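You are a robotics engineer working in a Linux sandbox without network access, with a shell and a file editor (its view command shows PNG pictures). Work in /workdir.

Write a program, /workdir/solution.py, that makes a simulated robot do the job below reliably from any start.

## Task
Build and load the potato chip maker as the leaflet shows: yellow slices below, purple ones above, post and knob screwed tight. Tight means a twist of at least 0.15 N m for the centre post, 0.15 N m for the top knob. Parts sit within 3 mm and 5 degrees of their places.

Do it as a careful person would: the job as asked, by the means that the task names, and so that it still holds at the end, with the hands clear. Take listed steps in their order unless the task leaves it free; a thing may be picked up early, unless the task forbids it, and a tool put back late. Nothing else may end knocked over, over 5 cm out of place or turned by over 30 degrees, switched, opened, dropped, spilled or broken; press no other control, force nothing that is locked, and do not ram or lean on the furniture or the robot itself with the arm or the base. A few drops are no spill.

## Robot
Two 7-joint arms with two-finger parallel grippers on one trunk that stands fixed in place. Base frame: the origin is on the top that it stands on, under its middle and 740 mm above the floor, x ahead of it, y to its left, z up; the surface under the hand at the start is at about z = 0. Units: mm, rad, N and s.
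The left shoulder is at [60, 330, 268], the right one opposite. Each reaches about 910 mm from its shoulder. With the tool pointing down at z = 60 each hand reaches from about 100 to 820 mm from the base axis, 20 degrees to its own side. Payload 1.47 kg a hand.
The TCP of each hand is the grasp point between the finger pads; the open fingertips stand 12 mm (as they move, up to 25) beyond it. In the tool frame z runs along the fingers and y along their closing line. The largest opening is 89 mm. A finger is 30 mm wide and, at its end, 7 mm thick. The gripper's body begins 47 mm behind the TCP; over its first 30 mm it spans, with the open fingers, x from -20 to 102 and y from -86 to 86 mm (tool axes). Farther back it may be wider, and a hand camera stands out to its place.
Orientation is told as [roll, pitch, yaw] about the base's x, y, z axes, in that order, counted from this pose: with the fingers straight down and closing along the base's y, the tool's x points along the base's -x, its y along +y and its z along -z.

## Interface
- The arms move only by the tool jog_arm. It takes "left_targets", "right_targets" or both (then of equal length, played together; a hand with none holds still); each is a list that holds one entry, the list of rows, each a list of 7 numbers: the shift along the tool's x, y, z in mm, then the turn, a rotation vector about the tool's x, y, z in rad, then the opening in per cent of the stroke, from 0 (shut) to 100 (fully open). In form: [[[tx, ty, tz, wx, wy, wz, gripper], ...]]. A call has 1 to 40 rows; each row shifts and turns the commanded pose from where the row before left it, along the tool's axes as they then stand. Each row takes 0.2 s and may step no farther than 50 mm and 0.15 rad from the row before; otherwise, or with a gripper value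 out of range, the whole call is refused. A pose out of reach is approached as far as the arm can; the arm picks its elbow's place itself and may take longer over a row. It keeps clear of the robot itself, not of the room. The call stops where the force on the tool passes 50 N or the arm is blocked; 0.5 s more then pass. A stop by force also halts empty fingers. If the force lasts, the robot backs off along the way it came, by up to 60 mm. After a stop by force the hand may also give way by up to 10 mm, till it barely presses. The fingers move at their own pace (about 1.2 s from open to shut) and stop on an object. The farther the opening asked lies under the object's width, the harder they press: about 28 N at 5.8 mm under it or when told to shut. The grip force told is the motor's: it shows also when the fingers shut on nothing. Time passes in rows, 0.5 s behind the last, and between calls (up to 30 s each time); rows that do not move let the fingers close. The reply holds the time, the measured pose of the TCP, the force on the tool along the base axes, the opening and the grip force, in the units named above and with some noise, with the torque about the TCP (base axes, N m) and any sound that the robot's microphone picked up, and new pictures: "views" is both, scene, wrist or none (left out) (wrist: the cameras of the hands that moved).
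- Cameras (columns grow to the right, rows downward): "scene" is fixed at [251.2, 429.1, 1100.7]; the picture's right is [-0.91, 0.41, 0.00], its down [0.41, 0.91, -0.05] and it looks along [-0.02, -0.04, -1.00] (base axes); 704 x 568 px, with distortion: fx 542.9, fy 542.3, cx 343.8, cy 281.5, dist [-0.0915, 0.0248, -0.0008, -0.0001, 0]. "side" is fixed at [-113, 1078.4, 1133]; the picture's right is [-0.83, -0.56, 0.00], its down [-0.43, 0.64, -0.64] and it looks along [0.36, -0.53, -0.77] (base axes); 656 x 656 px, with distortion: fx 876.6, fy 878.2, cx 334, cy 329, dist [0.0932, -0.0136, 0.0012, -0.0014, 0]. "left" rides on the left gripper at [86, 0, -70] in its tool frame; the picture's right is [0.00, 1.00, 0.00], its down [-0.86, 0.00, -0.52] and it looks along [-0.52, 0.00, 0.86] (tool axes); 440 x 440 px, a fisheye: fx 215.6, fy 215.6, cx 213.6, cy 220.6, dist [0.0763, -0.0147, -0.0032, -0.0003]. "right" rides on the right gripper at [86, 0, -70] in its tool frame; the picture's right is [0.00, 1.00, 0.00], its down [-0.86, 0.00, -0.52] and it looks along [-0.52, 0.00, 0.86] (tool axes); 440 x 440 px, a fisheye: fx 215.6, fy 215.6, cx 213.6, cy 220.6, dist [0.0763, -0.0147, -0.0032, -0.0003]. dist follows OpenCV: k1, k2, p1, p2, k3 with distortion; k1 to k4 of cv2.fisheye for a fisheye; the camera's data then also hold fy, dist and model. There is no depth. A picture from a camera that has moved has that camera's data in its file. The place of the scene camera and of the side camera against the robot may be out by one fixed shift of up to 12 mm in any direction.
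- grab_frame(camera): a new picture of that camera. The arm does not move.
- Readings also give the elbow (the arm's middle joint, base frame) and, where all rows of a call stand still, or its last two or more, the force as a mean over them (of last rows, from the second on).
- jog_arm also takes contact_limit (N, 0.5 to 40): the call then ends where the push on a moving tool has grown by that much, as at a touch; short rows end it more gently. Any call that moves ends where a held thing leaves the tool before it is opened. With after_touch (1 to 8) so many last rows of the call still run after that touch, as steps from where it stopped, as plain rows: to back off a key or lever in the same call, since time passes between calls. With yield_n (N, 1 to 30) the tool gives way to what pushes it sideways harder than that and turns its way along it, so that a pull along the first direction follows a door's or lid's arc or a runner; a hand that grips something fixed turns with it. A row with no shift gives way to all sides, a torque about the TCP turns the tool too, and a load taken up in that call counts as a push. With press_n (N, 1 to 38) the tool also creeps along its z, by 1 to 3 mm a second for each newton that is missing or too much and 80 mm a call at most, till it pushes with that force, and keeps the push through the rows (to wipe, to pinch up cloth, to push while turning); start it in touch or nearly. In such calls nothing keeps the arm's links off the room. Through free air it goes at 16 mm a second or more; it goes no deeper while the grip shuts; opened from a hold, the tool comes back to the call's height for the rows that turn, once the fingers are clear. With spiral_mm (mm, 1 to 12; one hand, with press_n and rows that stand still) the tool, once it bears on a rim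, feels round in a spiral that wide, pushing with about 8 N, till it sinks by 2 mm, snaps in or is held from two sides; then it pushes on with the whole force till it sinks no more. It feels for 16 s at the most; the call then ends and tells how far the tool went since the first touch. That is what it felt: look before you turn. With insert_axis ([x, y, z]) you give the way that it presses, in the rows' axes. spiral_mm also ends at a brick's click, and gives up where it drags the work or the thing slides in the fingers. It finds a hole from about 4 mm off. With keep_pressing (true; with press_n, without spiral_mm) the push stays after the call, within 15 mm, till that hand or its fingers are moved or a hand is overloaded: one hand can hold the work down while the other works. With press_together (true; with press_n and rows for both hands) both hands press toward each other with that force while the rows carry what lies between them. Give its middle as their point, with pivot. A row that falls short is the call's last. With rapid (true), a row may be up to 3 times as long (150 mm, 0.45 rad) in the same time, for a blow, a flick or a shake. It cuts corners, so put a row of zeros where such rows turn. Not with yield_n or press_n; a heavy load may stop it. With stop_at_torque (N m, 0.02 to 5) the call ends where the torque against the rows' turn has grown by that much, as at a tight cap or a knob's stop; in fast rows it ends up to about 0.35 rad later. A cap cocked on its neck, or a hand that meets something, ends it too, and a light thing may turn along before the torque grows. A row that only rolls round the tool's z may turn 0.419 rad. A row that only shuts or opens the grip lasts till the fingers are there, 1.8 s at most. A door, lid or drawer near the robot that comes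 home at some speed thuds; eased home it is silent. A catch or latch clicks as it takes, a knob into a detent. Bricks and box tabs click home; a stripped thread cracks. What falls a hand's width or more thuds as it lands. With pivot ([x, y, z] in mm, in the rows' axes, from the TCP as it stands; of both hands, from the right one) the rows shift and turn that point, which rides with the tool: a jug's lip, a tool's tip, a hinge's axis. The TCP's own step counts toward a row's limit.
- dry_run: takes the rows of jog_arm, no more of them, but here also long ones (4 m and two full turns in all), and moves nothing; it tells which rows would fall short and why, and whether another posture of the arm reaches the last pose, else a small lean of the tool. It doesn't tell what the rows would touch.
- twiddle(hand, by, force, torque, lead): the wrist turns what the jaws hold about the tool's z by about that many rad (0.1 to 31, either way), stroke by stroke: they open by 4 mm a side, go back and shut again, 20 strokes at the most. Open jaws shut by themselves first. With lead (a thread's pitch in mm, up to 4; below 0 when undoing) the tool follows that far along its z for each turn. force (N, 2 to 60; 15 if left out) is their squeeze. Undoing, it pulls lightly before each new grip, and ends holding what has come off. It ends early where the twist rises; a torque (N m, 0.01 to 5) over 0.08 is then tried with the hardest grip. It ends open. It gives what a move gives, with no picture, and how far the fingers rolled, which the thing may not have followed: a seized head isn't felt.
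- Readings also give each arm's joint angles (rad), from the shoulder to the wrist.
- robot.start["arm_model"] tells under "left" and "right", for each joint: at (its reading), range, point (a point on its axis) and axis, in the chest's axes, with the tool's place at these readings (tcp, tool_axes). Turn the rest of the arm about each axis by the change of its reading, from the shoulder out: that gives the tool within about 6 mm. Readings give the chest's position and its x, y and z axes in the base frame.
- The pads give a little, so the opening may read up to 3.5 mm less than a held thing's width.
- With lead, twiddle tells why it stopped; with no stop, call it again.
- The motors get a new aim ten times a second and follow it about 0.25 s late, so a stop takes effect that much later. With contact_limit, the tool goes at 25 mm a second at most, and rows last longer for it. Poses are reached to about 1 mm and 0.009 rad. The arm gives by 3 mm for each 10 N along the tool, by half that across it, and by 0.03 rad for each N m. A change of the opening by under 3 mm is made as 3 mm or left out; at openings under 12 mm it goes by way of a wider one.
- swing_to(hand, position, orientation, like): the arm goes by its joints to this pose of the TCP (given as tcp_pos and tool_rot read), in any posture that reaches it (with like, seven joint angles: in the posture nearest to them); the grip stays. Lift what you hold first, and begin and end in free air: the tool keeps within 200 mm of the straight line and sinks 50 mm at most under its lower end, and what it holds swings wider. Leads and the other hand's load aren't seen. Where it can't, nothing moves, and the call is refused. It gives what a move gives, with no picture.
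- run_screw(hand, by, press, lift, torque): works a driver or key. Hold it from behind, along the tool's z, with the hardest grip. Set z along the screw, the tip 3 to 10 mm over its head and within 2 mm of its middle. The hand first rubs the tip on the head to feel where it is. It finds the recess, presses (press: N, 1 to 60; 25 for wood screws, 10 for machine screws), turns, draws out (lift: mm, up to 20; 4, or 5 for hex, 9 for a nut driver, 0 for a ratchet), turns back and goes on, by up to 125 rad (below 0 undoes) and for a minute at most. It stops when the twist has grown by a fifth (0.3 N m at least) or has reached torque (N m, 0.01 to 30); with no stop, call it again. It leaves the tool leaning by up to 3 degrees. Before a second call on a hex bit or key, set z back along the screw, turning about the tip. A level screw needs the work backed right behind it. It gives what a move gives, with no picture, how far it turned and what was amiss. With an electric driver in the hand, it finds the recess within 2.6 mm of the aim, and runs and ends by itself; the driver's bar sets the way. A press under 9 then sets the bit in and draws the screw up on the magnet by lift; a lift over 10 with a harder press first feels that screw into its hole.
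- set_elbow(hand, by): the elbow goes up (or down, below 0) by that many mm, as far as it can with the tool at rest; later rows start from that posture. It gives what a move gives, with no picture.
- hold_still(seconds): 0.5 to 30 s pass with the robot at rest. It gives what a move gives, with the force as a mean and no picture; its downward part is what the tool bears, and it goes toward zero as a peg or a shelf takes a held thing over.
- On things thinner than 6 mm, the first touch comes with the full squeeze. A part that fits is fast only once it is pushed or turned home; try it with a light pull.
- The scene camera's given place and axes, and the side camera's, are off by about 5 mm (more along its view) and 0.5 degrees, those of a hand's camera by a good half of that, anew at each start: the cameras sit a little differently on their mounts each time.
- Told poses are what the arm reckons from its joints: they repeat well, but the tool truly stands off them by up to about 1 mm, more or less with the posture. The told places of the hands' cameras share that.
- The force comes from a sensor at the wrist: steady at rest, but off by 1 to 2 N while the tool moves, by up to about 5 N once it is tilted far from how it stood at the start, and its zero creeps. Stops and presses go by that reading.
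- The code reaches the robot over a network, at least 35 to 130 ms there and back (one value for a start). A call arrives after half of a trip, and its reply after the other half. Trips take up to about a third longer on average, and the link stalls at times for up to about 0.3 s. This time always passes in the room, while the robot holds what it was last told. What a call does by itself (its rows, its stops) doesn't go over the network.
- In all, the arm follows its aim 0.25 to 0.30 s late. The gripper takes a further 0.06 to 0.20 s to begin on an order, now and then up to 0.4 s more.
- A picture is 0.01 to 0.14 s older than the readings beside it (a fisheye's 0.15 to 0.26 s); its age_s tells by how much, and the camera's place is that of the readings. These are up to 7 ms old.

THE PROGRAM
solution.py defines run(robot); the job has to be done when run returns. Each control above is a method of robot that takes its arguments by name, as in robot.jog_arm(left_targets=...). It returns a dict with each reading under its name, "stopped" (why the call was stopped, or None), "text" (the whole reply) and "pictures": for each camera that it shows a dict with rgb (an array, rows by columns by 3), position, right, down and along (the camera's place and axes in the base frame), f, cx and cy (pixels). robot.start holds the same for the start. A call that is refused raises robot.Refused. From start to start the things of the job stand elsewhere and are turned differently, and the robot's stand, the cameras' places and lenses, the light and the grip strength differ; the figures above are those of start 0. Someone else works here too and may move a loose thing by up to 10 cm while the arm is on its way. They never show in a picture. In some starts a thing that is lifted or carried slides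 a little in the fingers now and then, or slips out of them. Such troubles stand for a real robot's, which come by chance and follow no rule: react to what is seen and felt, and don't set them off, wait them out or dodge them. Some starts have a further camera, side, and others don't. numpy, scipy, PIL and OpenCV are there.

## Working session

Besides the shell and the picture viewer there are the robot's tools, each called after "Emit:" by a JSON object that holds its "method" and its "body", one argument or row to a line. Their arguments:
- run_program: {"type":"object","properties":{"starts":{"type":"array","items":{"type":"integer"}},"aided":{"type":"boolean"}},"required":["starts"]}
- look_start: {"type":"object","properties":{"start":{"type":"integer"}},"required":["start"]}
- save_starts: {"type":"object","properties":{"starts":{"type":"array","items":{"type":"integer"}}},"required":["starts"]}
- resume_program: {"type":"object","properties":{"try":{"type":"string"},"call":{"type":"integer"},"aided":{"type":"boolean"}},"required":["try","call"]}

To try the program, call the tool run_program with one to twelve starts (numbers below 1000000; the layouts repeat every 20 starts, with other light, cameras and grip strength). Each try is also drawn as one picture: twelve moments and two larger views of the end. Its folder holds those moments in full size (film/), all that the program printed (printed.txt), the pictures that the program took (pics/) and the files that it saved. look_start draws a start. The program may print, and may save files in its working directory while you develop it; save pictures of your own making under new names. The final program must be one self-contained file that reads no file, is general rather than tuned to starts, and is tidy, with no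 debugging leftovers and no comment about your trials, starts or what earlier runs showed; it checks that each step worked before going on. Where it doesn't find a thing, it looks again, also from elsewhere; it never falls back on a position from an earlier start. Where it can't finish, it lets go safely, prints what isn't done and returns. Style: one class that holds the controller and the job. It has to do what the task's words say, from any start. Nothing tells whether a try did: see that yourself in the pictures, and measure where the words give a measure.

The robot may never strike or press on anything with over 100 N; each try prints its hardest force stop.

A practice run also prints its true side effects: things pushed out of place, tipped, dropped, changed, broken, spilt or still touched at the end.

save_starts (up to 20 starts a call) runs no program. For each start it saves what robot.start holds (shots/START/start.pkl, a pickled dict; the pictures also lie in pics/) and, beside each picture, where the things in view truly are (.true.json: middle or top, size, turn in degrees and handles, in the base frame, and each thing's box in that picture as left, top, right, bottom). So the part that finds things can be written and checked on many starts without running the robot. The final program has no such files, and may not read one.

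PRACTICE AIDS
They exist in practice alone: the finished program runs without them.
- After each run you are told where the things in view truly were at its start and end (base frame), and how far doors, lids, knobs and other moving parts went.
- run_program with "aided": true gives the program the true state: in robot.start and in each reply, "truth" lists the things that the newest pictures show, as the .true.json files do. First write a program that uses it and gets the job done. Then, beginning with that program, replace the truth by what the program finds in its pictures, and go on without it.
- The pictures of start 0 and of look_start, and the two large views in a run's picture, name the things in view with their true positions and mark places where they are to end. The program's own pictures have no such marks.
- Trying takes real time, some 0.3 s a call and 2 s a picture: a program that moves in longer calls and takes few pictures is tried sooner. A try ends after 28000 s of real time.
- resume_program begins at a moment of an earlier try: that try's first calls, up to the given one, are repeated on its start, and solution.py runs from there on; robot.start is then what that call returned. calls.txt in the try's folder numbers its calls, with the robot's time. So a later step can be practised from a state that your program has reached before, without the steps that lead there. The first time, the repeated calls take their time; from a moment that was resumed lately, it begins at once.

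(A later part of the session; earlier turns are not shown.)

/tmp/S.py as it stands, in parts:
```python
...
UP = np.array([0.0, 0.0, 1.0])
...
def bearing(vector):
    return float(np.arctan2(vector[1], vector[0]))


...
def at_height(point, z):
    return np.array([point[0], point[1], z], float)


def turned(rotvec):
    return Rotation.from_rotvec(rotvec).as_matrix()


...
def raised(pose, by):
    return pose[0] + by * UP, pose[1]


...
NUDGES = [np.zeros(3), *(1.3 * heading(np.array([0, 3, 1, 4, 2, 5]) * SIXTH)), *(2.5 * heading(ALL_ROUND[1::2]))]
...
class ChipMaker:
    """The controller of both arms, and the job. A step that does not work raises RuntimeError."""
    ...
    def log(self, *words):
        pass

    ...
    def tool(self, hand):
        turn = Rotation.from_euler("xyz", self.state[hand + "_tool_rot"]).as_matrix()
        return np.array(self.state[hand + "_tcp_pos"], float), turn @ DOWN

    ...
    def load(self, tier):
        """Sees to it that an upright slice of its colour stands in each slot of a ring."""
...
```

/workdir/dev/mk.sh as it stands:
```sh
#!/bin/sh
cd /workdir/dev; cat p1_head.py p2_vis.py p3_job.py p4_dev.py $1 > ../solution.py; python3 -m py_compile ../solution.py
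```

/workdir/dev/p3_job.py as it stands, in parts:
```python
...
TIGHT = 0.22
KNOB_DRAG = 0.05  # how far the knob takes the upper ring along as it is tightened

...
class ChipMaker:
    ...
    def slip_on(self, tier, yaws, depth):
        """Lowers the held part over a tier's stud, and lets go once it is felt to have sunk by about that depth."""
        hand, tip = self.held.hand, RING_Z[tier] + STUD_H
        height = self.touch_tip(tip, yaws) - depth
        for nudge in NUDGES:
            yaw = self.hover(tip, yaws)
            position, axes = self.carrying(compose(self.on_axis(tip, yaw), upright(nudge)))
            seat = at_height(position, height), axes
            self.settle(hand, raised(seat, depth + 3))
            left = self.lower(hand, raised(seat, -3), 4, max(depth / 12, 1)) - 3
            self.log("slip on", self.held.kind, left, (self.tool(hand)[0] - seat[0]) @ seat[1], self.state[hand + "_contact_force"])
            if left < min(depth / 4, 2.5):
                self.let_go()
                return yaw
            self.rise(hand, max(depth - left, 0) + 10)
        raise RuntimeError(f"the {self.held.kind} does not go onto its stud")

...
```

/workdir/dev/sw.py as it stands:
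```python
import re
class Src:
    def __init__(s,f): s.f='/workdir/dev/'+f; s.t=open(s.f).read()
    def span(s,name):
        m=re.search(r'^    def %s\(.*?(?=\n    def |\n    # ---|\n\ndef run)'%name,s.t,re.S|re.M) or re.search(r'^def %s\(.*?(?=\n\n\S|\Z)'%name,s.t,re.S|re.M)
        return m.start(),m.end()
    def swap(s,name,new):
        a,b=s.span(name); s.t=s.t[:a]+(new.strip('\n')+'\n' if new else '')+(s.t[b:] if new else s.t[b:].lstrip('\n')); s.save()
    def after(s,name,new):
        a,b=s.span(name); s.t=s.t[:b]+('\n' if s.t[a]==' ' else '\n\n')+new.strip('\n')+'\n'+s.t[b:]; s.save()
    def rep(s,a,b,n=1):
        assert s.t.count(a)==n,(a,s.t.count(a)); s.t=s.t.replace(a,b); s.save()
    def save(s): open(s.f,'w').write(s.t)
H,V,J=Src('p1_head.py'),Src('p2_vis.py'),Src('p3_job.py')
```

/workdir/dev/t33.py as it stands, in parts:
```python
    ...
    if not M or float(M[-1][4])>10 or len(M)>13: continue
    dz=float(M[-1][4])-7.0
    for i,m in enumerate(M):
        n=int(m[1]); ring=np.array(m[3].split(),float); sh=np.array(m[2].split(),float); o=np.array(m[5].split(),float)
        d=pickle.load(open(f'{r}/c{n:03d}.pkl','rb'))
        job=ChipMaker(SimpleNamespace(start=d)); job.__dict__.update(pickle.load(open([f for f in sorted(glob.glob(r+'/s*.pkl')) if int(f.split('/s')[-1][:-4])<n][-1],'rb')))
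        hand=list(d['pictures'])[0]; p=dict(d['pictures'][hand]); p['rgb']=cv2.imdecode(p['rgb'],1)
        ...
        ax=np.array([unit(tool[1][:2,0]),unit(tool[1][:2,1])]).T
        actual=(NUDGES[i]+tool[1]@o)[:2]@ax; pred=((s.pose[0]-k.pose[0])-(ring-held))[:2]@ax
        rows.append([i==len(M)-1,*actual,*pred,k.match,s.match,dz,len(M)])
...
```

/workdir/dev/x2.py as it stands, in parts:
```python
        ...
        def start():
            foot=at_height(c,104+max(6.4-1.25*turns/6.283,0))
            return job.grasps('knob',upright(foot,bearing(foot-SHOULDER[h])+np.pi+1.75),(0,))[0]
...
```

```bash
cd /workdir/dev; cat >> t33.py <<'E'
print('old mean/std',S[:,1:3].mean(0),S[:,1:3].std(0),'new std',(S[:,1:3]-S[:,3:5]).std(0))
for nm,A in (('first-try ok',S[S[:,8]==1]),('later ok',S[S[:,8]>1]),('fail',F)):
    print(nm,len(A),'old x',np.sort(A[:,1]).round(1),'\n      new x',np.sort(A[:,1]-A[:,3]).round(1))
E
python3 t33.py | tail -7; grep -h -A4 "in hand post" ../runs/03[1-9]*/log.txt ../runs/04[0-5]*/log.txt | grep -c "in hand post"; python3 - <<'E'
import re,glob,collections
c=collections.Counter()
for f in glob.glob('/workdir/runs/03[1-9]*/log.txt')+glob.glob('/workdir/runs/04[0-5]*/log.txt'):
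    c[len(re.findall(r'in hand post[^\n]*\n[^\n]*confirm dish',open(f).read()))]+=1
print(c)
E
```

```text
old mean/std [-0.59 -0.19] [0.81 0.53] new std [0.93 0.53]
first-try ok 28 old x [-1.2 -1.2 -1.2 -1.  -1.  -0.7 -0.7 -0.7 -0.7 -0.5 -0.4 -0.4 -0.3 -0.2 -0.2 -0.2 -0.1 -0.1 -0.   0.   0.2  0.2  0.2  0.4  0.4  0.7  0.7  0.9] 
      new x [-4.8 -2.6 -2.5 -2.5 -2.4 -2.3 -2.1 -2.  -1.9 -1.7 -1.7 -1.7 -1.6 -1.6 -1.5 -1.4 -1.4 -1.4 -1.2 -1.1 -0.7 -0.7 -0.6 -0.6 -0.6 -0.4 -0.4 -0.3]
later ok 11 old x [-2.4 -2.  -2.  -1.9 -1.5 -1.4 -1.3 -1.3 -1.1 -1.  -0.2] 
      new x [-3.1 -3.  -2.4 -1.9 -1.8 -1.7 -1.6 -1.2 -1.1 -1.   0.4]
fail 32 old x [-1.6 -0.9 -0.7 -0.6 -0.5 -0.5 -0.4 -0.4 -0.3 -0.3 -0.2 -0.2 -0.2 -0.   0.   0.1  0.2  0.4  0.6  0.7  0.8  0.8  1.   1.1  1.2  1.3  1.6  1.6  1.9  2.   2.2  2.3] 
      new x [-2.2 -2.2 -2.1 -1.9 -1.6 -1.4 -1.3 -1.2 -1.2 -1.1 -1.  -0.8 -0.7 -0.5 -0.4 -0.4 -0.3 -0.3 -0.3 -0.3 -0.   0.6  0.6  0.9  1.5  1.5  1.5  1.8  1.9  2.   2.3  2.5]
39
Counter({1: 39, 0: 3})
```

```bash
cd /workdir/dev; python3 - <<'E'
t=open('t33.py').read()
t=t.replace("    dz=float(M[-1][4])-7.0\n","""    dz=float(M[-1][4])-7.0
    g=[int(x) for x in re.findall(r'\\[(\\d+) \\S+\\] confirm knob',L)]
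    if not g or 'stray knob' in L: continue
    d=pickle.load(open(f'{r}/c{g[-1]:03d}.pkl','rb')); yaw0=bearing(ChipMaker(SimpleNamespace(start=d)).tool(list(d['pictures'])[0])[1][:,1])
""").replace("actual=(NUDGES[i]+","actual=(turned((bearing(tool[1][:,1])-yaw0)*UP)@NUDGES[i]+")
open('t33.py','w').write(t)
E
python3 t33.py | tail -12
```

```text
39 successes: new miss [0.4 0.5 0.6 0.7 0.7 0.7 0.7 0.8 0.8 0.9 1.  1.1 1.2 1.3 1.4 1.5 1.5 1.5 1.5 1.6 1.6 1.7 1.7 1.7 1.9 1.9 2.  2.1 2.1 2.1 2.3 2.4 2.5 2.5 2.5 2.5 2.7 3.  4.8] mean [-1.58 -0.11]
old miss [0.1 0.2 0.2 0.3 0.3 0.4 0.4 0.4 0.5 0.5 0.5 0.6 0.7 0.7 0.8 0.8 0.8 0.9 0.9 0.9 0.9 0.9 1.  1.  1.1 1.2 1.2 1.2 1.3 1.3 1.3 1.3 1.5 1.5 1.6 1.7 1.8 2.  2.2]
32 failures: new miss [0.4 0.5 0.6 0.7 0.9 0.9 0.9 0.9 1.  1.  1.1 1.1 1.3 1.3 1.5 1.6 1.6 1.6 1.7 1.7 1.7 1.8 1.9 2.  2.  2.1 2.2 2.2 2.3 2.3 2.5 2.7]
old miss [0.1 0.3 0.3 0.4 0.4 0.5 0.5 0.6 0.6 0.6 0.7 0.8 0.8 0.9 1.  1.  1.  1.1 1.2 1.3 1.3 1.3 1.4 1.4 1.5 1.5 1.5 1.5 1.6 2.1 2.2 2.2]
[ 0.38  0.7  -1.8 ] [1.   1.   2.39]
old mean/std [-0.57  0.01] [0.76 0.51] new std [0.88 0.41]
first-try ok 28 old x [-1.2 -1.2 -1.2 -1.  -1.  -0.7 -0.7 -0.7 -0.7 -0.5 -0.4 -0.4 -0.3 -0.2 -0.2 -0.2 -0.1 -0.1 -0.   0.   0.2  0.2  0.2  0.4  0.4  0.7  0.7  0.9] 
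      new x [-4.8 -2.6 -2.5 -2.5 -2.4 -2.3 -2.1 -2.  -1.9 -1.7 -1.7 -1.7 -1.6 -1.6 -1.5 -1.4 -1.4 -1.4 -1.2 -1.1 -0.7 -0.7 -0.6 -0.6 -0.6 -0.4 -0.4 -0.3]
later ok 11 old x [-2.2 -1.9 -1.8 -1.5 -1.5 -1.4 -1.4 -1.3 -1.2 -0.9 -0.3] 
      new x [-3.  -2.5 -2.3 -2.  -2.  -1.5 -1.3 -1.1 -0.9 -0.9 -0.5]
fail 32 old x [-0.9 -0.9 -0.7 -0.7 -0.6 -0.4 -0.4 -0.3 -0.3 -0.2 -0.2 -0.2 -0.2  0.   0.1  0.2  0.2  0.5  0.5  0.6  0.6  0.8  0.8  0.8  1.   1.   1.1  1.1  1.2  1.6  1.8  2.1] 
      new x [-2.6 -2.2 -2.2 -1.9 -1.6 -1.5 -1.4 -1.4 -1.2 -1.  -1.  -0.8 -0.7 -0.5 -0.4 -0.3 -0.3 -0.2 -0.1  0.2  0.2  0.3  0.6  0.9  0.9  1.   1.1  1.5  1.5  1.7  1.7  2.4]
```

```bash
cd /workdir/dev; python3 - <<'E'
from sw import *
J.rep('''KNOB_DRAG = 0.05''','''KNOB_AIM = 0.8    # how far the knob is aimed beyond the upper ring's middle, as the camera sees it
KNOB_DRAG = 0.05''')
J.rep('''            seat = at_height(position, height), axes
''','''            seat = at_height(position - KNOB_AIM * (self.held.kind == "knob") * axes[:, 0], height), axes
''')
E
cat > _k2.py <<'E'

def dev_hook(job):
    # only the rigid parts; in every second start they sit lower in the fingers than believed
    rng=np.random.default_rng(int(abs(job.robot.start['right_tcp_pos'][2])*10))
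    old=job.grab; on=rng.uniform()<SHARE
    def grab(hand,kind,pose,grasp):
        s=on*rng.uniform(.35,1)*{'ring':4.5,'post':13,'knob':9}.get(kind,0)
        job.log('SLID',kind,s); old(hand,kind,raised(pose,s),raised(grasp,s))
    job.grab=grab
    plan=job.plan(); job.plan=lambda:[p for p in plan if p[1].__name__!='load']
    def straddle(hand,kind,yaw):
        if kind=='knob':
            job.plan_done=True; raise KeyboardInterrupt
        return st(hand,kind,yaw)
    st=job.straddle
SHARE=0.75
E
./mk.sh _k2.py
```

```text
(no output)
```

Emit:
{"method": "run_program", "body": {
  "starts": [412,401,402,405,406,417],
  "aided": true
}}

```text
start 412: the program ran to its end; ended at 472 s after 290 calls; force stops 0; side effects: none; picture: runs/057_start412/film.png
truly, at the start (base frame, mm): drip dish middle [328.0, 284.0, 21.0], turned 170.0 degrees; slotted ring middle [267.0, -201.0, 13.0], turned -97.0 degrees; yellow potato slice middle [232.0, 568.0, 28.0], turned -96.0 degrees; yellow potato slice middle [276.0, 563.0, 28.0], turned -96.0 degrees; yellow potato slice middle [320.0, 559.0, 28.0], turned -96.0 degrees; yellow potato slice middle [364.0, 554.0, 28.0], turned -96.0 degrees; yellow potato slice middle [407.0, 550.0, 28.0], turned -96.0 degrees; yellow potato slice middle [451.0, 546.0, 28.0], turned -96.0 degrees; slotted ring middle [426.0, -129.0, 13.0], turned -97.0 degrees; purple potato slice middle [240.0, 647.0, 28.0], turned -96.0 degrees; purple potato slice middle [284.0, 643.0, 28.0], turned -96.0 degrees; purple potato slice middle [328.0, 638.0, 28.0], turned -96.0 degrees; purple potato slice middle [372.0, 634.0, 28.0], turned -96.0 degrees; purple potato slice middle [415.0, 630.0, 28.0], turned -96.0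 degrees; purple potato slice middle [459.0, 625.0, 28.0], turned -96.0 degrees; centre post middle [426.0, -260.0, 49.0], turned 83.0 degrees
truly, at the end (base frame, mm): drip dish middle [327.0, 284.0, 21.0], turned 172.0 degrees; slotted ring middle [327.0, 284.0, 95.0], turned -37.0 degrees; yellow potato slice middle [232.0, 568.0, 28.0], turned -96.0 degrees; yellow potato slice middle [276.0, 563.0, 28.0], turned -96.0 degrees; yellow potato slice middle [320.0, 559.0, 28.0], turned -96.0 degrees; yellow potato slice middle [364.0, 554.0, 28.0], turned -96.0 degrees; yellow potato slice middle [407.0, 550.0, 28.0], turned -96.0 degrees; yellow potato slice middle [451.0, 546.0, 28.0], turned -96.0 degrees; slotted ring middle [328.0, 284.0, 19.0], turned -37.0 degrees; purple potato slice middle [240.0, 647.0, 28.0], turned -96.0 degrees; purple potato slice middle [284.0, 643.0, 28.0], turned -96.0 degrees; purple potato slice middle [328.0, 638.0, 28.0], turned -96.0 degrees; purple potato slice middle [372.0, 634.0, 28.0], turned -96.0 degrees; purple potato slice middle [415.0, 630.0, 28.0], turned -96.0 degrees; purple potato slice middle [459.0, 625.0, 28.0], turned -96.0 degrees; centre post middle [327.0, 284.0, 72.0], turned 137.0 degrees

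start 401: the program ran to its end; ended at 493 s after 288 calls; force stops 0; side effects: none; picture: runs/057_start401/film.png
truly, at the start (base frame, mm): drip dish middle [347.0, 353.0, 21.0], turned 86.0 degrees; slotted ring middle [247.0, -131.0, 13.0], turned -84.0 degrees; yellow potato slice middle [213.0, 646.0, 28.0], turned -104.0 degrees; yellow potato slice middle [255.0, 636.0, 28.0], turned -104.0 degrees; yellow potato slice middle [298.0, 625.0, 28.0], turned -104.0 degrees; yellow potato slice middle [341.0, 614.0, 28.0], turned -104.0 degrees; yellow potato slice middle [383.0, 603.0, 28.0], turned -104.0 degrees; yellow potato slice middle [426.0, 593.0, 28.0], turned -104.0 degrees; slotted ring middle [387.0, -26.0, 13.0], turned -84.0 degrees; purple potato slice middle [232.0, 724.0, 28.0], turned -104.0 degrees; purple potato slice middle [275.0, 713.0, 28.0], turned -104.0 degrees; purple potato slice middle [318.0, 702.0, 28.0], turned -104.0 degrees; purple potato slice middle [360.0, 692.0, 28.0], turned -104.0 degrees; purple potato slice middle [403.0, 681.0, 28.0], turned -104.0 degrees; purple potato slice middle [446.0, 670.0, 28.0], turned -104.0 degrees; centre post middle [415.0, -154.0, 49.0], turned 96.0 degrees
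truly, at the end (base frame, mm): drip dish middle [345.0, 353.0, 21.0], turned 87.0 degrees; slotted ring middle [344.0, 352.0, 95.0], turned -21.0 degrees; yellow potato slice middle [213.0, 646.0, 28.0], turned -104.0 degrees; yellow potato slice middle [255.0, 636.0, 28.0], turned -104.0 degrees; yellow potato slice middle [298.0, 625.0, 28.0], turned -104.0 degrees; yellow potato slice middle [341.0, 614.0, 28.0], turned -104.0 degrees; yellow potato slice middle [383.0, 603.0, 28.0], turned -104.0 degrees; yellow potato slice middle [426.0, 593.0, 28.0], turned -104.0 degrees; slotted ring middle [345.0, 353.0, 19.0], turned -24.0 degrees; purple potato slice middle [232.0, 724.0, 28.0], turned -104.0 degrees; purple potato slice middle [275.0, 713.0, 28.0], turned -104.0 degrees; purple potato slice middle [318.0, 702.0, 28.0], turned -104.0 degrees; purple potato slice middle [360.0, 692.0, 28.0], turned -104.0 degrees; purple potato slice middle [403.0, 681.0, 28.0], turned -104.0 degrees; purple potato slice middle [446.0, 670.0, 28.0], turned -104.0 degrees; centre post middle [345.0, 353.0, 72.0], turned 149.0 degrees

start 402: the program ran to its end; ended at 541 s after 306 calls; force stops 0; side effects: none; picture: runs/057_start402/film.png
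truly, at the start (base frame, mm): drip dish middle [326.0, -33.0, 21.0], turned -166.0 degrees; slotted ring middle [243.0, -446.0, 13.0], turned -79.0 degrees; yellow potato slice middle [217.0, 248.0, 28.0], turned -85.0 degrees; yellow potato slice middle [261.0, 252.0, 28.0], turned -85.0 degrees; yellow potato slice middle [305.0, 256.0, 28.0], turned -85.0 degrees; yellow potato slice middle [349.0, 259.0, 28.0], turned -85.0 degrees; yellow potato slice middle [393.0, 263.0, 28.0], turned -85.0 degrees; yellow potato slice middle [437.0, 267.0, 28.0], turned -85.0 degrees; slotted ring middle [373.0, -329.0, 13.0], turned -79.0 degrees; purple potato slice middle [211.0, 328.0, 28.0], turned -85.0 degrees; purple potato slice middle [254.0, 332.0, 28.0], turned -85.0 degrees; purple potato slice middle [298.0, 335.0, 28.0], turned -85.0 degrees; purple potato slice middle [342.0, 339.0, 28.0], turned -85.0 degrees; purple potato slice middle [386.0, 343.0, 28.0], turned -85.0 degrees; purple potato slice middle [430.0, 346.0, 28.0], turned -85.0 degrees; centre post middle [412.0, -453.0, 49.0], turned 101.0 degrees
truly, at the end (base frame, mm): drip dish middle [326.0, -33.0, 21.0], turned -166.0 degrees; slotted ring middle [327.0, -34.0, 19.0], turned 37.0 degrees; yellow potato slice middle [217.0, 248.0, 28.0], turned -85.0 degrees; yellow potato slice middle [261.0, 252.0, 28.0], turned -85.0 degrees; yellow potato slice middle [305.0, 256.0, 28.0], turned -85.0 degrees; yellow potato slice middle [349.0, 259.0, 28.0], turned -85.0 degrees; yellow potato slice middle [393.0, 263.0, 28.0], turned -85.0 degrees; yellow potato slice middle [437.0, 267.0, 28.0], turned -85.0 degrees; slotted ring middle [327.0, -33.0, 95.0], turned -33.0 degrees; purple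 potato slice middle [211.0, 328.0, 28.0], turned -85.0 degrees; purple potato slice middle [254.0, 332.0, 28.0], turned -85.0 degrees; purple potato slice middle [298.0, 335.0, 28.0], turned -85.0 degrees; purple potato slice middle [342.0, 339.0, 28.0], turned -85.0 degrees; purple potato slice middle [386.0, 343.0, 28.0], turned -85.0 degrees; purple potato slice middle [430.0, 346.0, 28.0], turned -85.0 degrees; centre post middle [326.0, -33.0, 72.0], turned -177.0 degrees

start 405: the program ran to its end; ended at 521 s after 309 calls; force stops 0; side effects: none; picture: runs/057_start405/film.png
truly, at the start (base frame, mm): drip dish middle [281.0, 147.0, 21.0], turned 54.0 degrees; slotted ring middle [234.0, -209.0, 13.0], turned -93.0 degrees; yellow potato slice middle [173.0, 512.0, 28.0], turned -98.0 degrees; yellow potato slice middle [217.0, 506.0, 28.0], turned -98.0 degrees; yellow potato slice middle [261.0, 500.0, 28.0], turned -98.0 degrees; yellow potato slice middle [304.0, 494.0, 28.0], turned -98.0 degrees; yellow potato slice middle [348.0, 488.0, 28.0], turned -98.0 degrees; yellow potato slice middle [391.0, 482.0, 28.0], turned -98.0 degrees; slotted ring middle [390.0, -128.0, 13.0], turned -93.0 degrees; purple potato slice middle [184.0, 591.0, 28.0], turned -98.0 degrees; purple potato slice middle [228.0, 585.0, 28.0], turned -98.0 degrees; purple potato slice middle [271.0, 579.0, 28.0], turned -98.0 degrees; purple potato slice middle [315.0, 573.0, 28.0], turned -98.0 degrees; purple potato slice middle [359.0, 567.0, 28.0], turned -98.0 degrees; purple potato slice middle [402.0, 561.0, 28.0], turned -98.0 degrees; centre post middle [397.0, -259.0, 49.0], turned 87.0 degrees
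truly, at the end (base frame, mm): drip dish middle [281.0, 147.0, 21.0], turned 54.0 degrees; slotted ring middle [281.0, 148.0, 95.0], turned -69.0 degrees; yellow potato slice middle [173.0, 512.0, 28.0], turned -98.0 degrees; yellow potato slice middle [217.0, 506.0, 28.0], turned -98.0 degrees; yellow potato slice middle [261.0, 500.0, 28.0], turned -98.0 degrees; yellow potato slice middle [304.0, 494.0, 28.0], turned -98.0 degrees; yellow potato slice middle [348.0, 488.0, 28.0], turned -98.0 degrees; yellow potato slice middle [391.0, 482.0, 28.0], turned -98.0 degrees; slotted ring middle [282.0, 148.0, 19.0], turned -69.0 degrees; purple potato slice middle [184.0, 591.0, 28.0], turned -98.0 degrees; purple potato slice middle [228.0, 585.0, 28.0], turned -98.0 degrees; purple potato slice middle [271.0, 579.0, 28.0], turned -98.0 degrees; purple potato slice middle [315.0, 573.0, 28.0], turned -98.0 degrees; purple potato slice middle [359.0, 567.0, 28.0], turned -98.0 degrees; purple potato slice middle [402.0, 561.0, 28.0], turned -98.0 degrees; centre post middle [281.0, 147.0, 72.0], turned 139.0 degrees

start 406: the program ran to its end; ended at 556 s after 312 calls; force stops 0; side effects: none; picture: runs/057_start406/film.png
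truly, at the start (base frame, mm): drip dish middle [289.0, -122.0, 21.0], turned 165.0 degrees; slotted ring middle [158.0, -586.0, 13.0], turned -104.0 degrees; yellow potato slice middle [190.0, 77.0, 28.0], turned -92.0 degrees; yellow potato slice middle [234.0, 75.0, 28.0], turned -92.0 degrees; yellow potato slice middle [278.0, 74.0, 28.0], turned -92.0 degrees; yellow potato slice middle [322.0, 73.0, 28.0], turned -92.0 degrees; yellow potato slice middle [366.0, 72.0, 28.0], turned -92.0 degrees; yellow potato slice middle [410.0, 71.0, 28.0], turned -92.0 degrees; slotted ring middle [325.0, -535.0, 13.0], turned -104.0 degrees; purple potato slice middle [192.0, 157.0, 28.0], turned -92.0 degrees; purple potato slice middle [236.0, 155.0, 28.0], turned -92.0 degrees; purple potato slice middle [280.0, 154.0, 28.0], turned -92.0 degrees; purple potato slice middle [324.0, 153.0, 28.0], turned -92.0 degrees; purple potato slice middle [368.0, 152.0, 28.0], turned -92.0 degrees; purple potato slice middle [412.0, 151.0, 28.0], turned -92.0 degrees; centre post middle [308.0, -665.0, 49.0], turned 76.0 degrees
truly, at the end (base frame, mm): drip dish middle [289.0, -122.0, 21.0], turned 165.0 degrees; slotted ring middle [289.0, -123.0, 19.0], turned 28.0 degrees; yellow potato slice middle [190.0, 77.0, 28.0], turned -92.0 degrees; yellow potato slice middle [234.0, 75.0, 28.0], turned -92.0 degrees; yellow potato slice middle [278.0, 74.0, 28.0], turned -92.0 degrees; yellow potato slice middle [322.0, 73.0, 28.0], turned -92.0 degrees; yellow potato slice middle [366.0, 72.0, 28.0], turned -92.0 degrees; yellow potato slice middle [410.0, 71.0, 28.0], turned -92.0 degrees; slotted ring middle [289.0, -122.0, 95.0], turned -33.0 degrees; purple potato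 slice middle [192.0, 157.0, 28.0], turned -92.0 degrees; purple potato slice middle [236.0, 155.0, 28.0], turned -92.0 degrees; purple potato slice middle [280.0, 154.0, 28.0], turned -92.0 degrees; purple potato slice middle [324.0, 153.0, 28.0], turned -92.0 degrees; purple potato slice middle [368.0, 152.0, 28.0], turned -92.0 degrees; purple potato slice middle [412.0, 151.0, 28.0], turned -92.0 degrees; centre post middle [289.0, -122.0, 72.0], turned 159.0 degrees

start 417: the program ran to its end; ended at 508 s after 298 calls; force stops 0; side effects: none; picture: runs/057_start417/film.png
truly, at the start (base frame, mm): drip dish middle [362.0, -145.0, 21.0], turned -93.0 degrees; slotted ring middle [225.0, -593.0, 13.0], turned -83.0 degrees; yellow potato slice middle [232.0, 170.0, 28.0], turned -99.0 degrees; yellow potato slice middle [276.0, 163.0, 28.0], turned -99.0 degrees; yellow potato slice middle [319.0, 156.0, 28.0], turned -99.0 degrees; yellow potato slice middle [363.0, 149.0, 28.0], turned -99.0 degrees; yellow potato slice middle [406.0, 142.0, 28.0], turned -99.0 degrees; yellow potato slice middle [450.0, 135.0, 28.0], turned -99.0 degrees; slotted ring middle [363.0, -486.0, 13.0], turned -83.0 degrees; purple potato slice middle [245.0, 249.0, 28.0], turned -99.0 degrees; purple potato slice middle [289.0, 242.0, 28.0], turned -99.0 degrees; purple potato slice middle [332.0, 235.0, 28.0], turned -99.0 degrees; purple potato slice middle [375.0, 228.0, 28.0], turned -99.0 degrees; purple potato slice middle [419.0, 221.0, 28.0], turned -99.0 degrees; purple potato slice middle [462.0, 214.0, 28.0], turned -99.0 degrees; centre post middle [393.0, -613.0, 49.0], turned 97.0 degrees
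truly, at the end (base frame, mm): drip dish middle [361.0, -146.0, 21.0], turned -92.0 degrees; slotted ring middle [361.0, -145.0, 19.0], turned -26.0 degrees; yellow potato slice middle [232.0, 170.0, 28.0], turned -99.0 degrees; yellow potato slice middle [276.0, 163.0, 28.0], turned -99.0 degrees; yellow potato slice middle [319.0, 156.0, 28.0], turned -99.0 degrees; yellow potato slice middle [363.0, 149.0, 28.0], turned -99.0 degrees; yellow potato slice middle [406.0, 142.0, 28.0], turned -99.0 degrees; yellow potato slice middle [450.0, 135.0, 28.0], turned -99.0 degrees; slotted ring middle [362.0, -146.0, 95.0], turned -25.0 degrees; purple potato slice middle [245.0, 249.0, 28.0], turned -99.0 degrees; purple potato slice middle [289.0, 242.0, 28.0], turned -99.0 degrees; purple potato slice middle [332.0, 235.0, 28.0], turned -99.0 degrees; purple potato slice middle [375.0, 228.0, 28.0], turned -99.0 degrees; purple potato slice middle [419.0, 221.0, 28.0], turned -99.0 degrees; purple potato slice middle [462.0, 214.0, 28.0], turned -99.0 degrees; centre post middle [361.0, -146.0, 72.0], turned 150.0 degrees
```

```bash
cd /workdir; cp dev/final_v2.py solution.py; n=$(ls runs | tail -1 | cut -c1-3); for d in runs/${n}_*; do echo $d; grep -E "SETBACK|REFUSED|tip |slip on|in hand|SLID" $d/log.txt | sed 's/^\[[^]]*\] //' | cut -c1-72; done
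```

```text
runs/057_start401
SLID ring 4.43
in hand ring [ 0.1 -0.   4.3] [-0.1  0.1 -0.3] 0.71 0.86
tip ring 0.72 [-0.3, 0.2, 0.1]
in hand ring [-0.1  0.  -0.1] [ 0.4  0.  -0.8] 0.7 0.9
slip on ring -0.1 [0.94 0.22 0.1 ] [-0.3, 0.1, 0.3]
SLID post 7.95
in hand post [ 0.  -0.   2.9] [ 0.2  3.2 -0. ] 0.7 0.57
tip post 5.0 [-0.4, 0.0, 0.0]
in hand post [-1.7  0.1  0.7] [ 0.  -1.8 -0. ] 0.74 0.85
slip on post -0.3 [ 0.61 -0.03  0.27] [0.2, -0.3, 0.5]
SLID ring 3.78
in hand ring [ 0.2 -0.   4.1] [ 0.1  0.1 -0.4] 0.72 0.94
tip ring 0.59 [-0.5, -0.2, 0.1]
in hand ring [-0.1 -0.1  0. ] [ 0.1  0.  -0.4] 0.72 0.91
slip on ring -0.3 [-0.28  0.47  0.3 ] [-0.6, -0.2, 0.9]
SLID knob 6.94
in hand knob [ 1.1 -0.   5.4] [ 0.  -1.2 -0. ] 0.53 0.69
tip knob 1.49 [-0.5, -0.5, 0.4]
in hand knob [-0.8 -0.   1.2] [ 0.1 -1.   0. ] 0.54 0.74
slip on knob -0.5 [ 1.21 -0.14  0.53] [2.7, 1.0, -0.9]
runs/057_start402
SLID ring 2.32
in hand ring [-0.1  0.   2.4] [ 0.1  0.1 -0.1] 0.75 0.89
tip ring 2.54 [-0.5, -0.1, 0.4]
in hand ring [-0.5  0.  -0.2] [ 0.3  0.1 -0.5] 0.74 0.9
slip on ring -0.1 [-0.08  0.78  0.11] [-0.7, 0.2, 0.9]
SLID post 7.44
in hand post [-0.2  0.1  3.4] [ 0.1  2.8 -0. ] 0.72 0.61
tip post 3.34 [-0.3, -0.1, 0.5]
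in hand post [-1.4  0.1  1. ] [-0.  -0.6 -0. ] 0.75 0.88
slip on post -0.2 [-0.61  0.08  0.23] [-0.3, -0.7, 0.3]
SLID ring 4.16
in hand ring [-0.2 -0.1  4.1] [-0.   0.2 -0.2] 0.7 0.93
tip ring -0.03 [-0.3, -0.4, 0.4]
in hand ring [0.  0.1 0.1] [ 0.1 -0.2  0.2] 0.74 0.89
slip on ring 0.2 [ 0.65  0.22 -0.2 ] [-0.2, -0.4, 0.4]
SLID knob 6.64
in hand knob [ 3.  -0.   4.3] [ 0.1 -0.1 -0. ] 0.57 0.89
tip knob 1.12 [0.0, -0.3, 0.6]
in hand knob [-0.3 -0.1  0.6] [ 0.1 -0.4  0. ] 0.58 0.91
slip on knob -0.6 [ 1.17 -0.15  0.22] [0.2, 0.3, 0.4]
runs/057_start405
SLID ring 2.56
in hand ring [ 0.5 -0.1  2.9] [ 0.2 -0.2  0. ] 0.75 0.91
tip ring 0.46 [0.0, -0.3, 0.2]
in hand ring [-0.  -0.  -0.1] [ 0.  -0.1 -0.2] 0.75 0.92
slip on ring -0.1 [ 0.44 -0.39  0.1 ] [-0.2, -0.4, 0.2]
SLID post 7.7
in hand post [-0.1  0.1  2.7] [-0.6  3.8  0. ] 0.72 0.64
tip post 4.13 [-0.4, -0.2, 0.4]
in hand post [-1.7 -0.   0.9] [ 0.1 -1.2  0. ] 0.77 0.9
slip on post -0.5 [-0.53  0.1   0.53] [-0.6, -0.1, 0.2]
SLID ring 4.09
in hand ring [ 0.2 -0.   4. ] [ 0.3 -0.1  0. ] 0.75 0.89
tip ring 0.33 [-0.4, 0.1, 0.5]
in hand ring [-0.  -0.1 -0.1] [ 0.1 -0.3 -0.3] 0.75 0.92
slip on ring -0.1 [ 0.36 -0.04  0.1 ] [-0.6, 0.0, 0.7]
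SLID knob 8.05
in hand knob [1.2 0.1 6. ] [-0.1 -1.5 -0. ] 0.56 0.87
tip knob 1.86 [-0.4, 0.2, 0.4]
in hand knob [-0.6  0.1  0.7] [-0.1 -0.7 -0. ] 0.56 0.87
slip on knob -0.6 [1.53 0.35 0.64] [2.3, 2.8, 2.3]
runs/057_start406
SLID ring 2.53
in hand ring [-0.1  0.1  2.3] [ 0.1 -0.1 -0.1] 0.73 0.91
tip ring 1.33 [0.5, 0.3, -0.1]
in hand ring [-0.3  0.1  2.2] [ 0.5 -0.3 -0.6] 0.74 0.91
slip on ring 0.2 [ 0.19  1.07 -0.21] [0.2, 0.0, 0.2]
SLID post 8.11
in hand post [-0.3 -0.   3.7] [-0.1  2.7  0. ] 0.73 0.62
tip post 3.35 [0.1, 0.2, 0.1]
in hand post [-2.  -0.   2.4] [-0.1 -1.2  0. ] 0.78 0.92
slip on post -0.3 [-1.05  0.24  0.32] [-2.8, 0.5, 1.3]
SLID ring 2.14
in hand ring [-0.  0.  2.] [ 0.1 -0.2 -0. ] 0.75 0.93
tip ring 0.93 [0.5, 0.3, -0.2]
in hand ring [-0.   0.1  2. ] [ 0.2 -0.2 -0. ] 0.74 0.92
slip on ring 0.1 [ 0.21 -0.04 -0.1 ] [0.4, 0.5, -0.3]
SLID knob 4.78
in hand knob [1.3 0.  3.8] [ 0.  -0.4  0. ] 0.6 0.98
tip knob -0.79 [0.4, 0.3, -0.1]
in hand knob [-0.2 -0.   0.4] [ 0.  -1.2  0. ] 0.6 1.0
slip on knob -0.4 [ 0.96 -0.65  0.18] [1.2, 3.5, -0.3]
runs/057_start412
SLID ring 3.02
in hand ring [0.1 0.1 3.2] [ 0.2  0.1 -0. ] 0.71 0.89
tip ring 0.14 [-0.1, -0.1, 0.1]
in hand ring [-0.1  0.  -0.1] [ 0.2 -0.  -0.3] 0.71 0.89
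slip on ring -0.3 [0.91 0.33 0.3 ] [-0.7, -0.4, 0.7]
SLID post 8.43
in hand post [-0.2 -0.1  6.4] [ 0.  -0.2  0. ] 0.76 0.68
tip post 0.36 [-0.2, -0.4, 0.5]
in hand post [-1.9 -0.1  1.7] [ 0.   1.1 -0. ] 0.77 0.81
slip on post -0.2 [-1.18  0.44  0.08] [-0.3, -0.9, 0.1]
SLID ring 4.15
in hand ring [0.5 0.2 4.3] [0.3 0.1 0. ] 0.71 0.88
tip ring -0.05 [0.0, -0.3, 0.7]
in hand ring [-0.1 -0.1 -0. ] [-0.  -0.1 -0.2] 0.71 0.89
slip on ring -0.1 [ 0.57 -0.45  0.1 ] [0.1, -0.3, 0.4]
SLID knob 6.52
in hand knob [ 1.1 -0.1  4.8] [ 0.1 -1.3  0. ] 0.53 0.76
tip knob 0.95 [-0.3, -0.4, 0.6]
in hand knob [-0.7 -0.   1. ] [ 0.1 -1.  -0. ] 0.54 0.78
slip on knob -0.3 [1.1  0.5  0.33] [2.6, -2.0, 0.7]
runs/057_start417
SLID ring 0.0
in hand ring [-0.  -0.1  0.1] [ 0.   0.1 -0.1] 0.72 0.91
tip ring 0.57 [-0.1, -0.2, 0.5]
in hand ring [-0.1 -0.1 -0. ] [ 0.  -0.2 -0.5] 0.71 0.94
slip on ring -0.2 [-0.36 -0.58  0.2 ] [-0.5, -0.8, 0.9]
SLID post 0.0
in hand post [-1.2 -0.   0.1] [-0.1  1.5 -0. ] 0.7 0.86
tip post -0.21 [-0.1, -0.2, 0.4]
in hand post [-1.3 -0.1  0.1] [-0.   1.3 -0. ] 0.7 0.88
slip on post 0.0 [-0.5  -0.47 -0.  ] [-0.5, -0.3, 0.5]
SLID ring 0.0
in hand ring [ 0.8 -0.   0. ] [ 0.  -0.  -0.2] 0.74 0.91
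tip ring 0.43 [-0.2, -0.2, 0.6]
in hand ring [ 0.7  0.  -0.1] [ 0.2 -0.2 -0.4] 0.7 0.92
slip on ring 0.1 [ 0.24 -0.34 -0.1 ] [-0.3, -0.2, 0.8]
SLID knob 0.0
in hand knob [ 0.6  0.  -1. ] [-0.  -1.7  0. ] 0.54 0.98
tip knob -0.11 [0.4, 0.1, 0.3]
in hand knob [ 0.5  0.  -1. ] [-0.1 -1.6 -0. ] 0.49 0.98
slip on knob -0.4 [-0.09 -0.83  0.44] [0.5, 1.7, 0.4]
```

```bash
cd /workdir; ls dev; cat dev/final.py; python3 dev/final.py; wc solution.py
```

```text
_e.py
_h.py
_h2.py
_k.py
_k2.py
_res.py
ba.pkl
ba.py
base.py
cam.py
drag.py
e1.py
e2.py
e3.py
e4.py
ed1.py
ed2.py
ed3.py
ed4.py
ed5.py
ed6.py
ev.sh
final.py
final_v1.py
final_v2.py
fing.py
h_drop.py
h_pinch.py
h_rim.py
inh.py
lat.py
lib.py
mk.sh
p1_head.py
p2_v1.bak
p2_v2.bak
p2_v4.bak
p2_v7.bak
p2_vis.py
p3_job.py
p3_v1.bak
p3_v2.bak
p3_v3.bak
p3_v4.bak
p3_v5.bak
p3_v6.bak
p3_v7.bak
p4_dev.py
res.py
sheet.py
sl.py
stray.py
strokes.py
sw.py
t1.py
t10.py
t11.py
t12.py
t13.py
t14.py
t2.py
t20.py
t21.py
t22.py
t23.py
t24.py
t25.py
t26.py
t27.py
t3.py
t30.py
t31.py
t32.py
t33.py
t4.py
t5.py
t6.py
t7.py
t8.py
t9.py
w1.py
x1.py
x2.py
x3.py
x4.py
# builds the final solution.py: no log lines, no wrapper
import re,py_compile
t=''.join(open('/workdir/dev/'+f).read() for f in ('p1_head.py','p2_vis.py','p3_job.py'))
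t=t.replace('    def log(self, *words):\n        pass\n\n','')
t=''.join(l for l in t.splitlines(True) if not l.strip().startswith('self.log('))
t=re.sub(r'\n+(# -{60,} \w)',r'\n\n\n\1',t)
assert 'self.log' not in t and max(map(len,t.splitlines()))<=120
open('/workdir/solution.py','w').write(t); py_compile.compile('/workdir/solution.py',doraise=True); print(len(t.splitlines()),'lines')
1577 lines
 1577  9490 78836 solution.py
```

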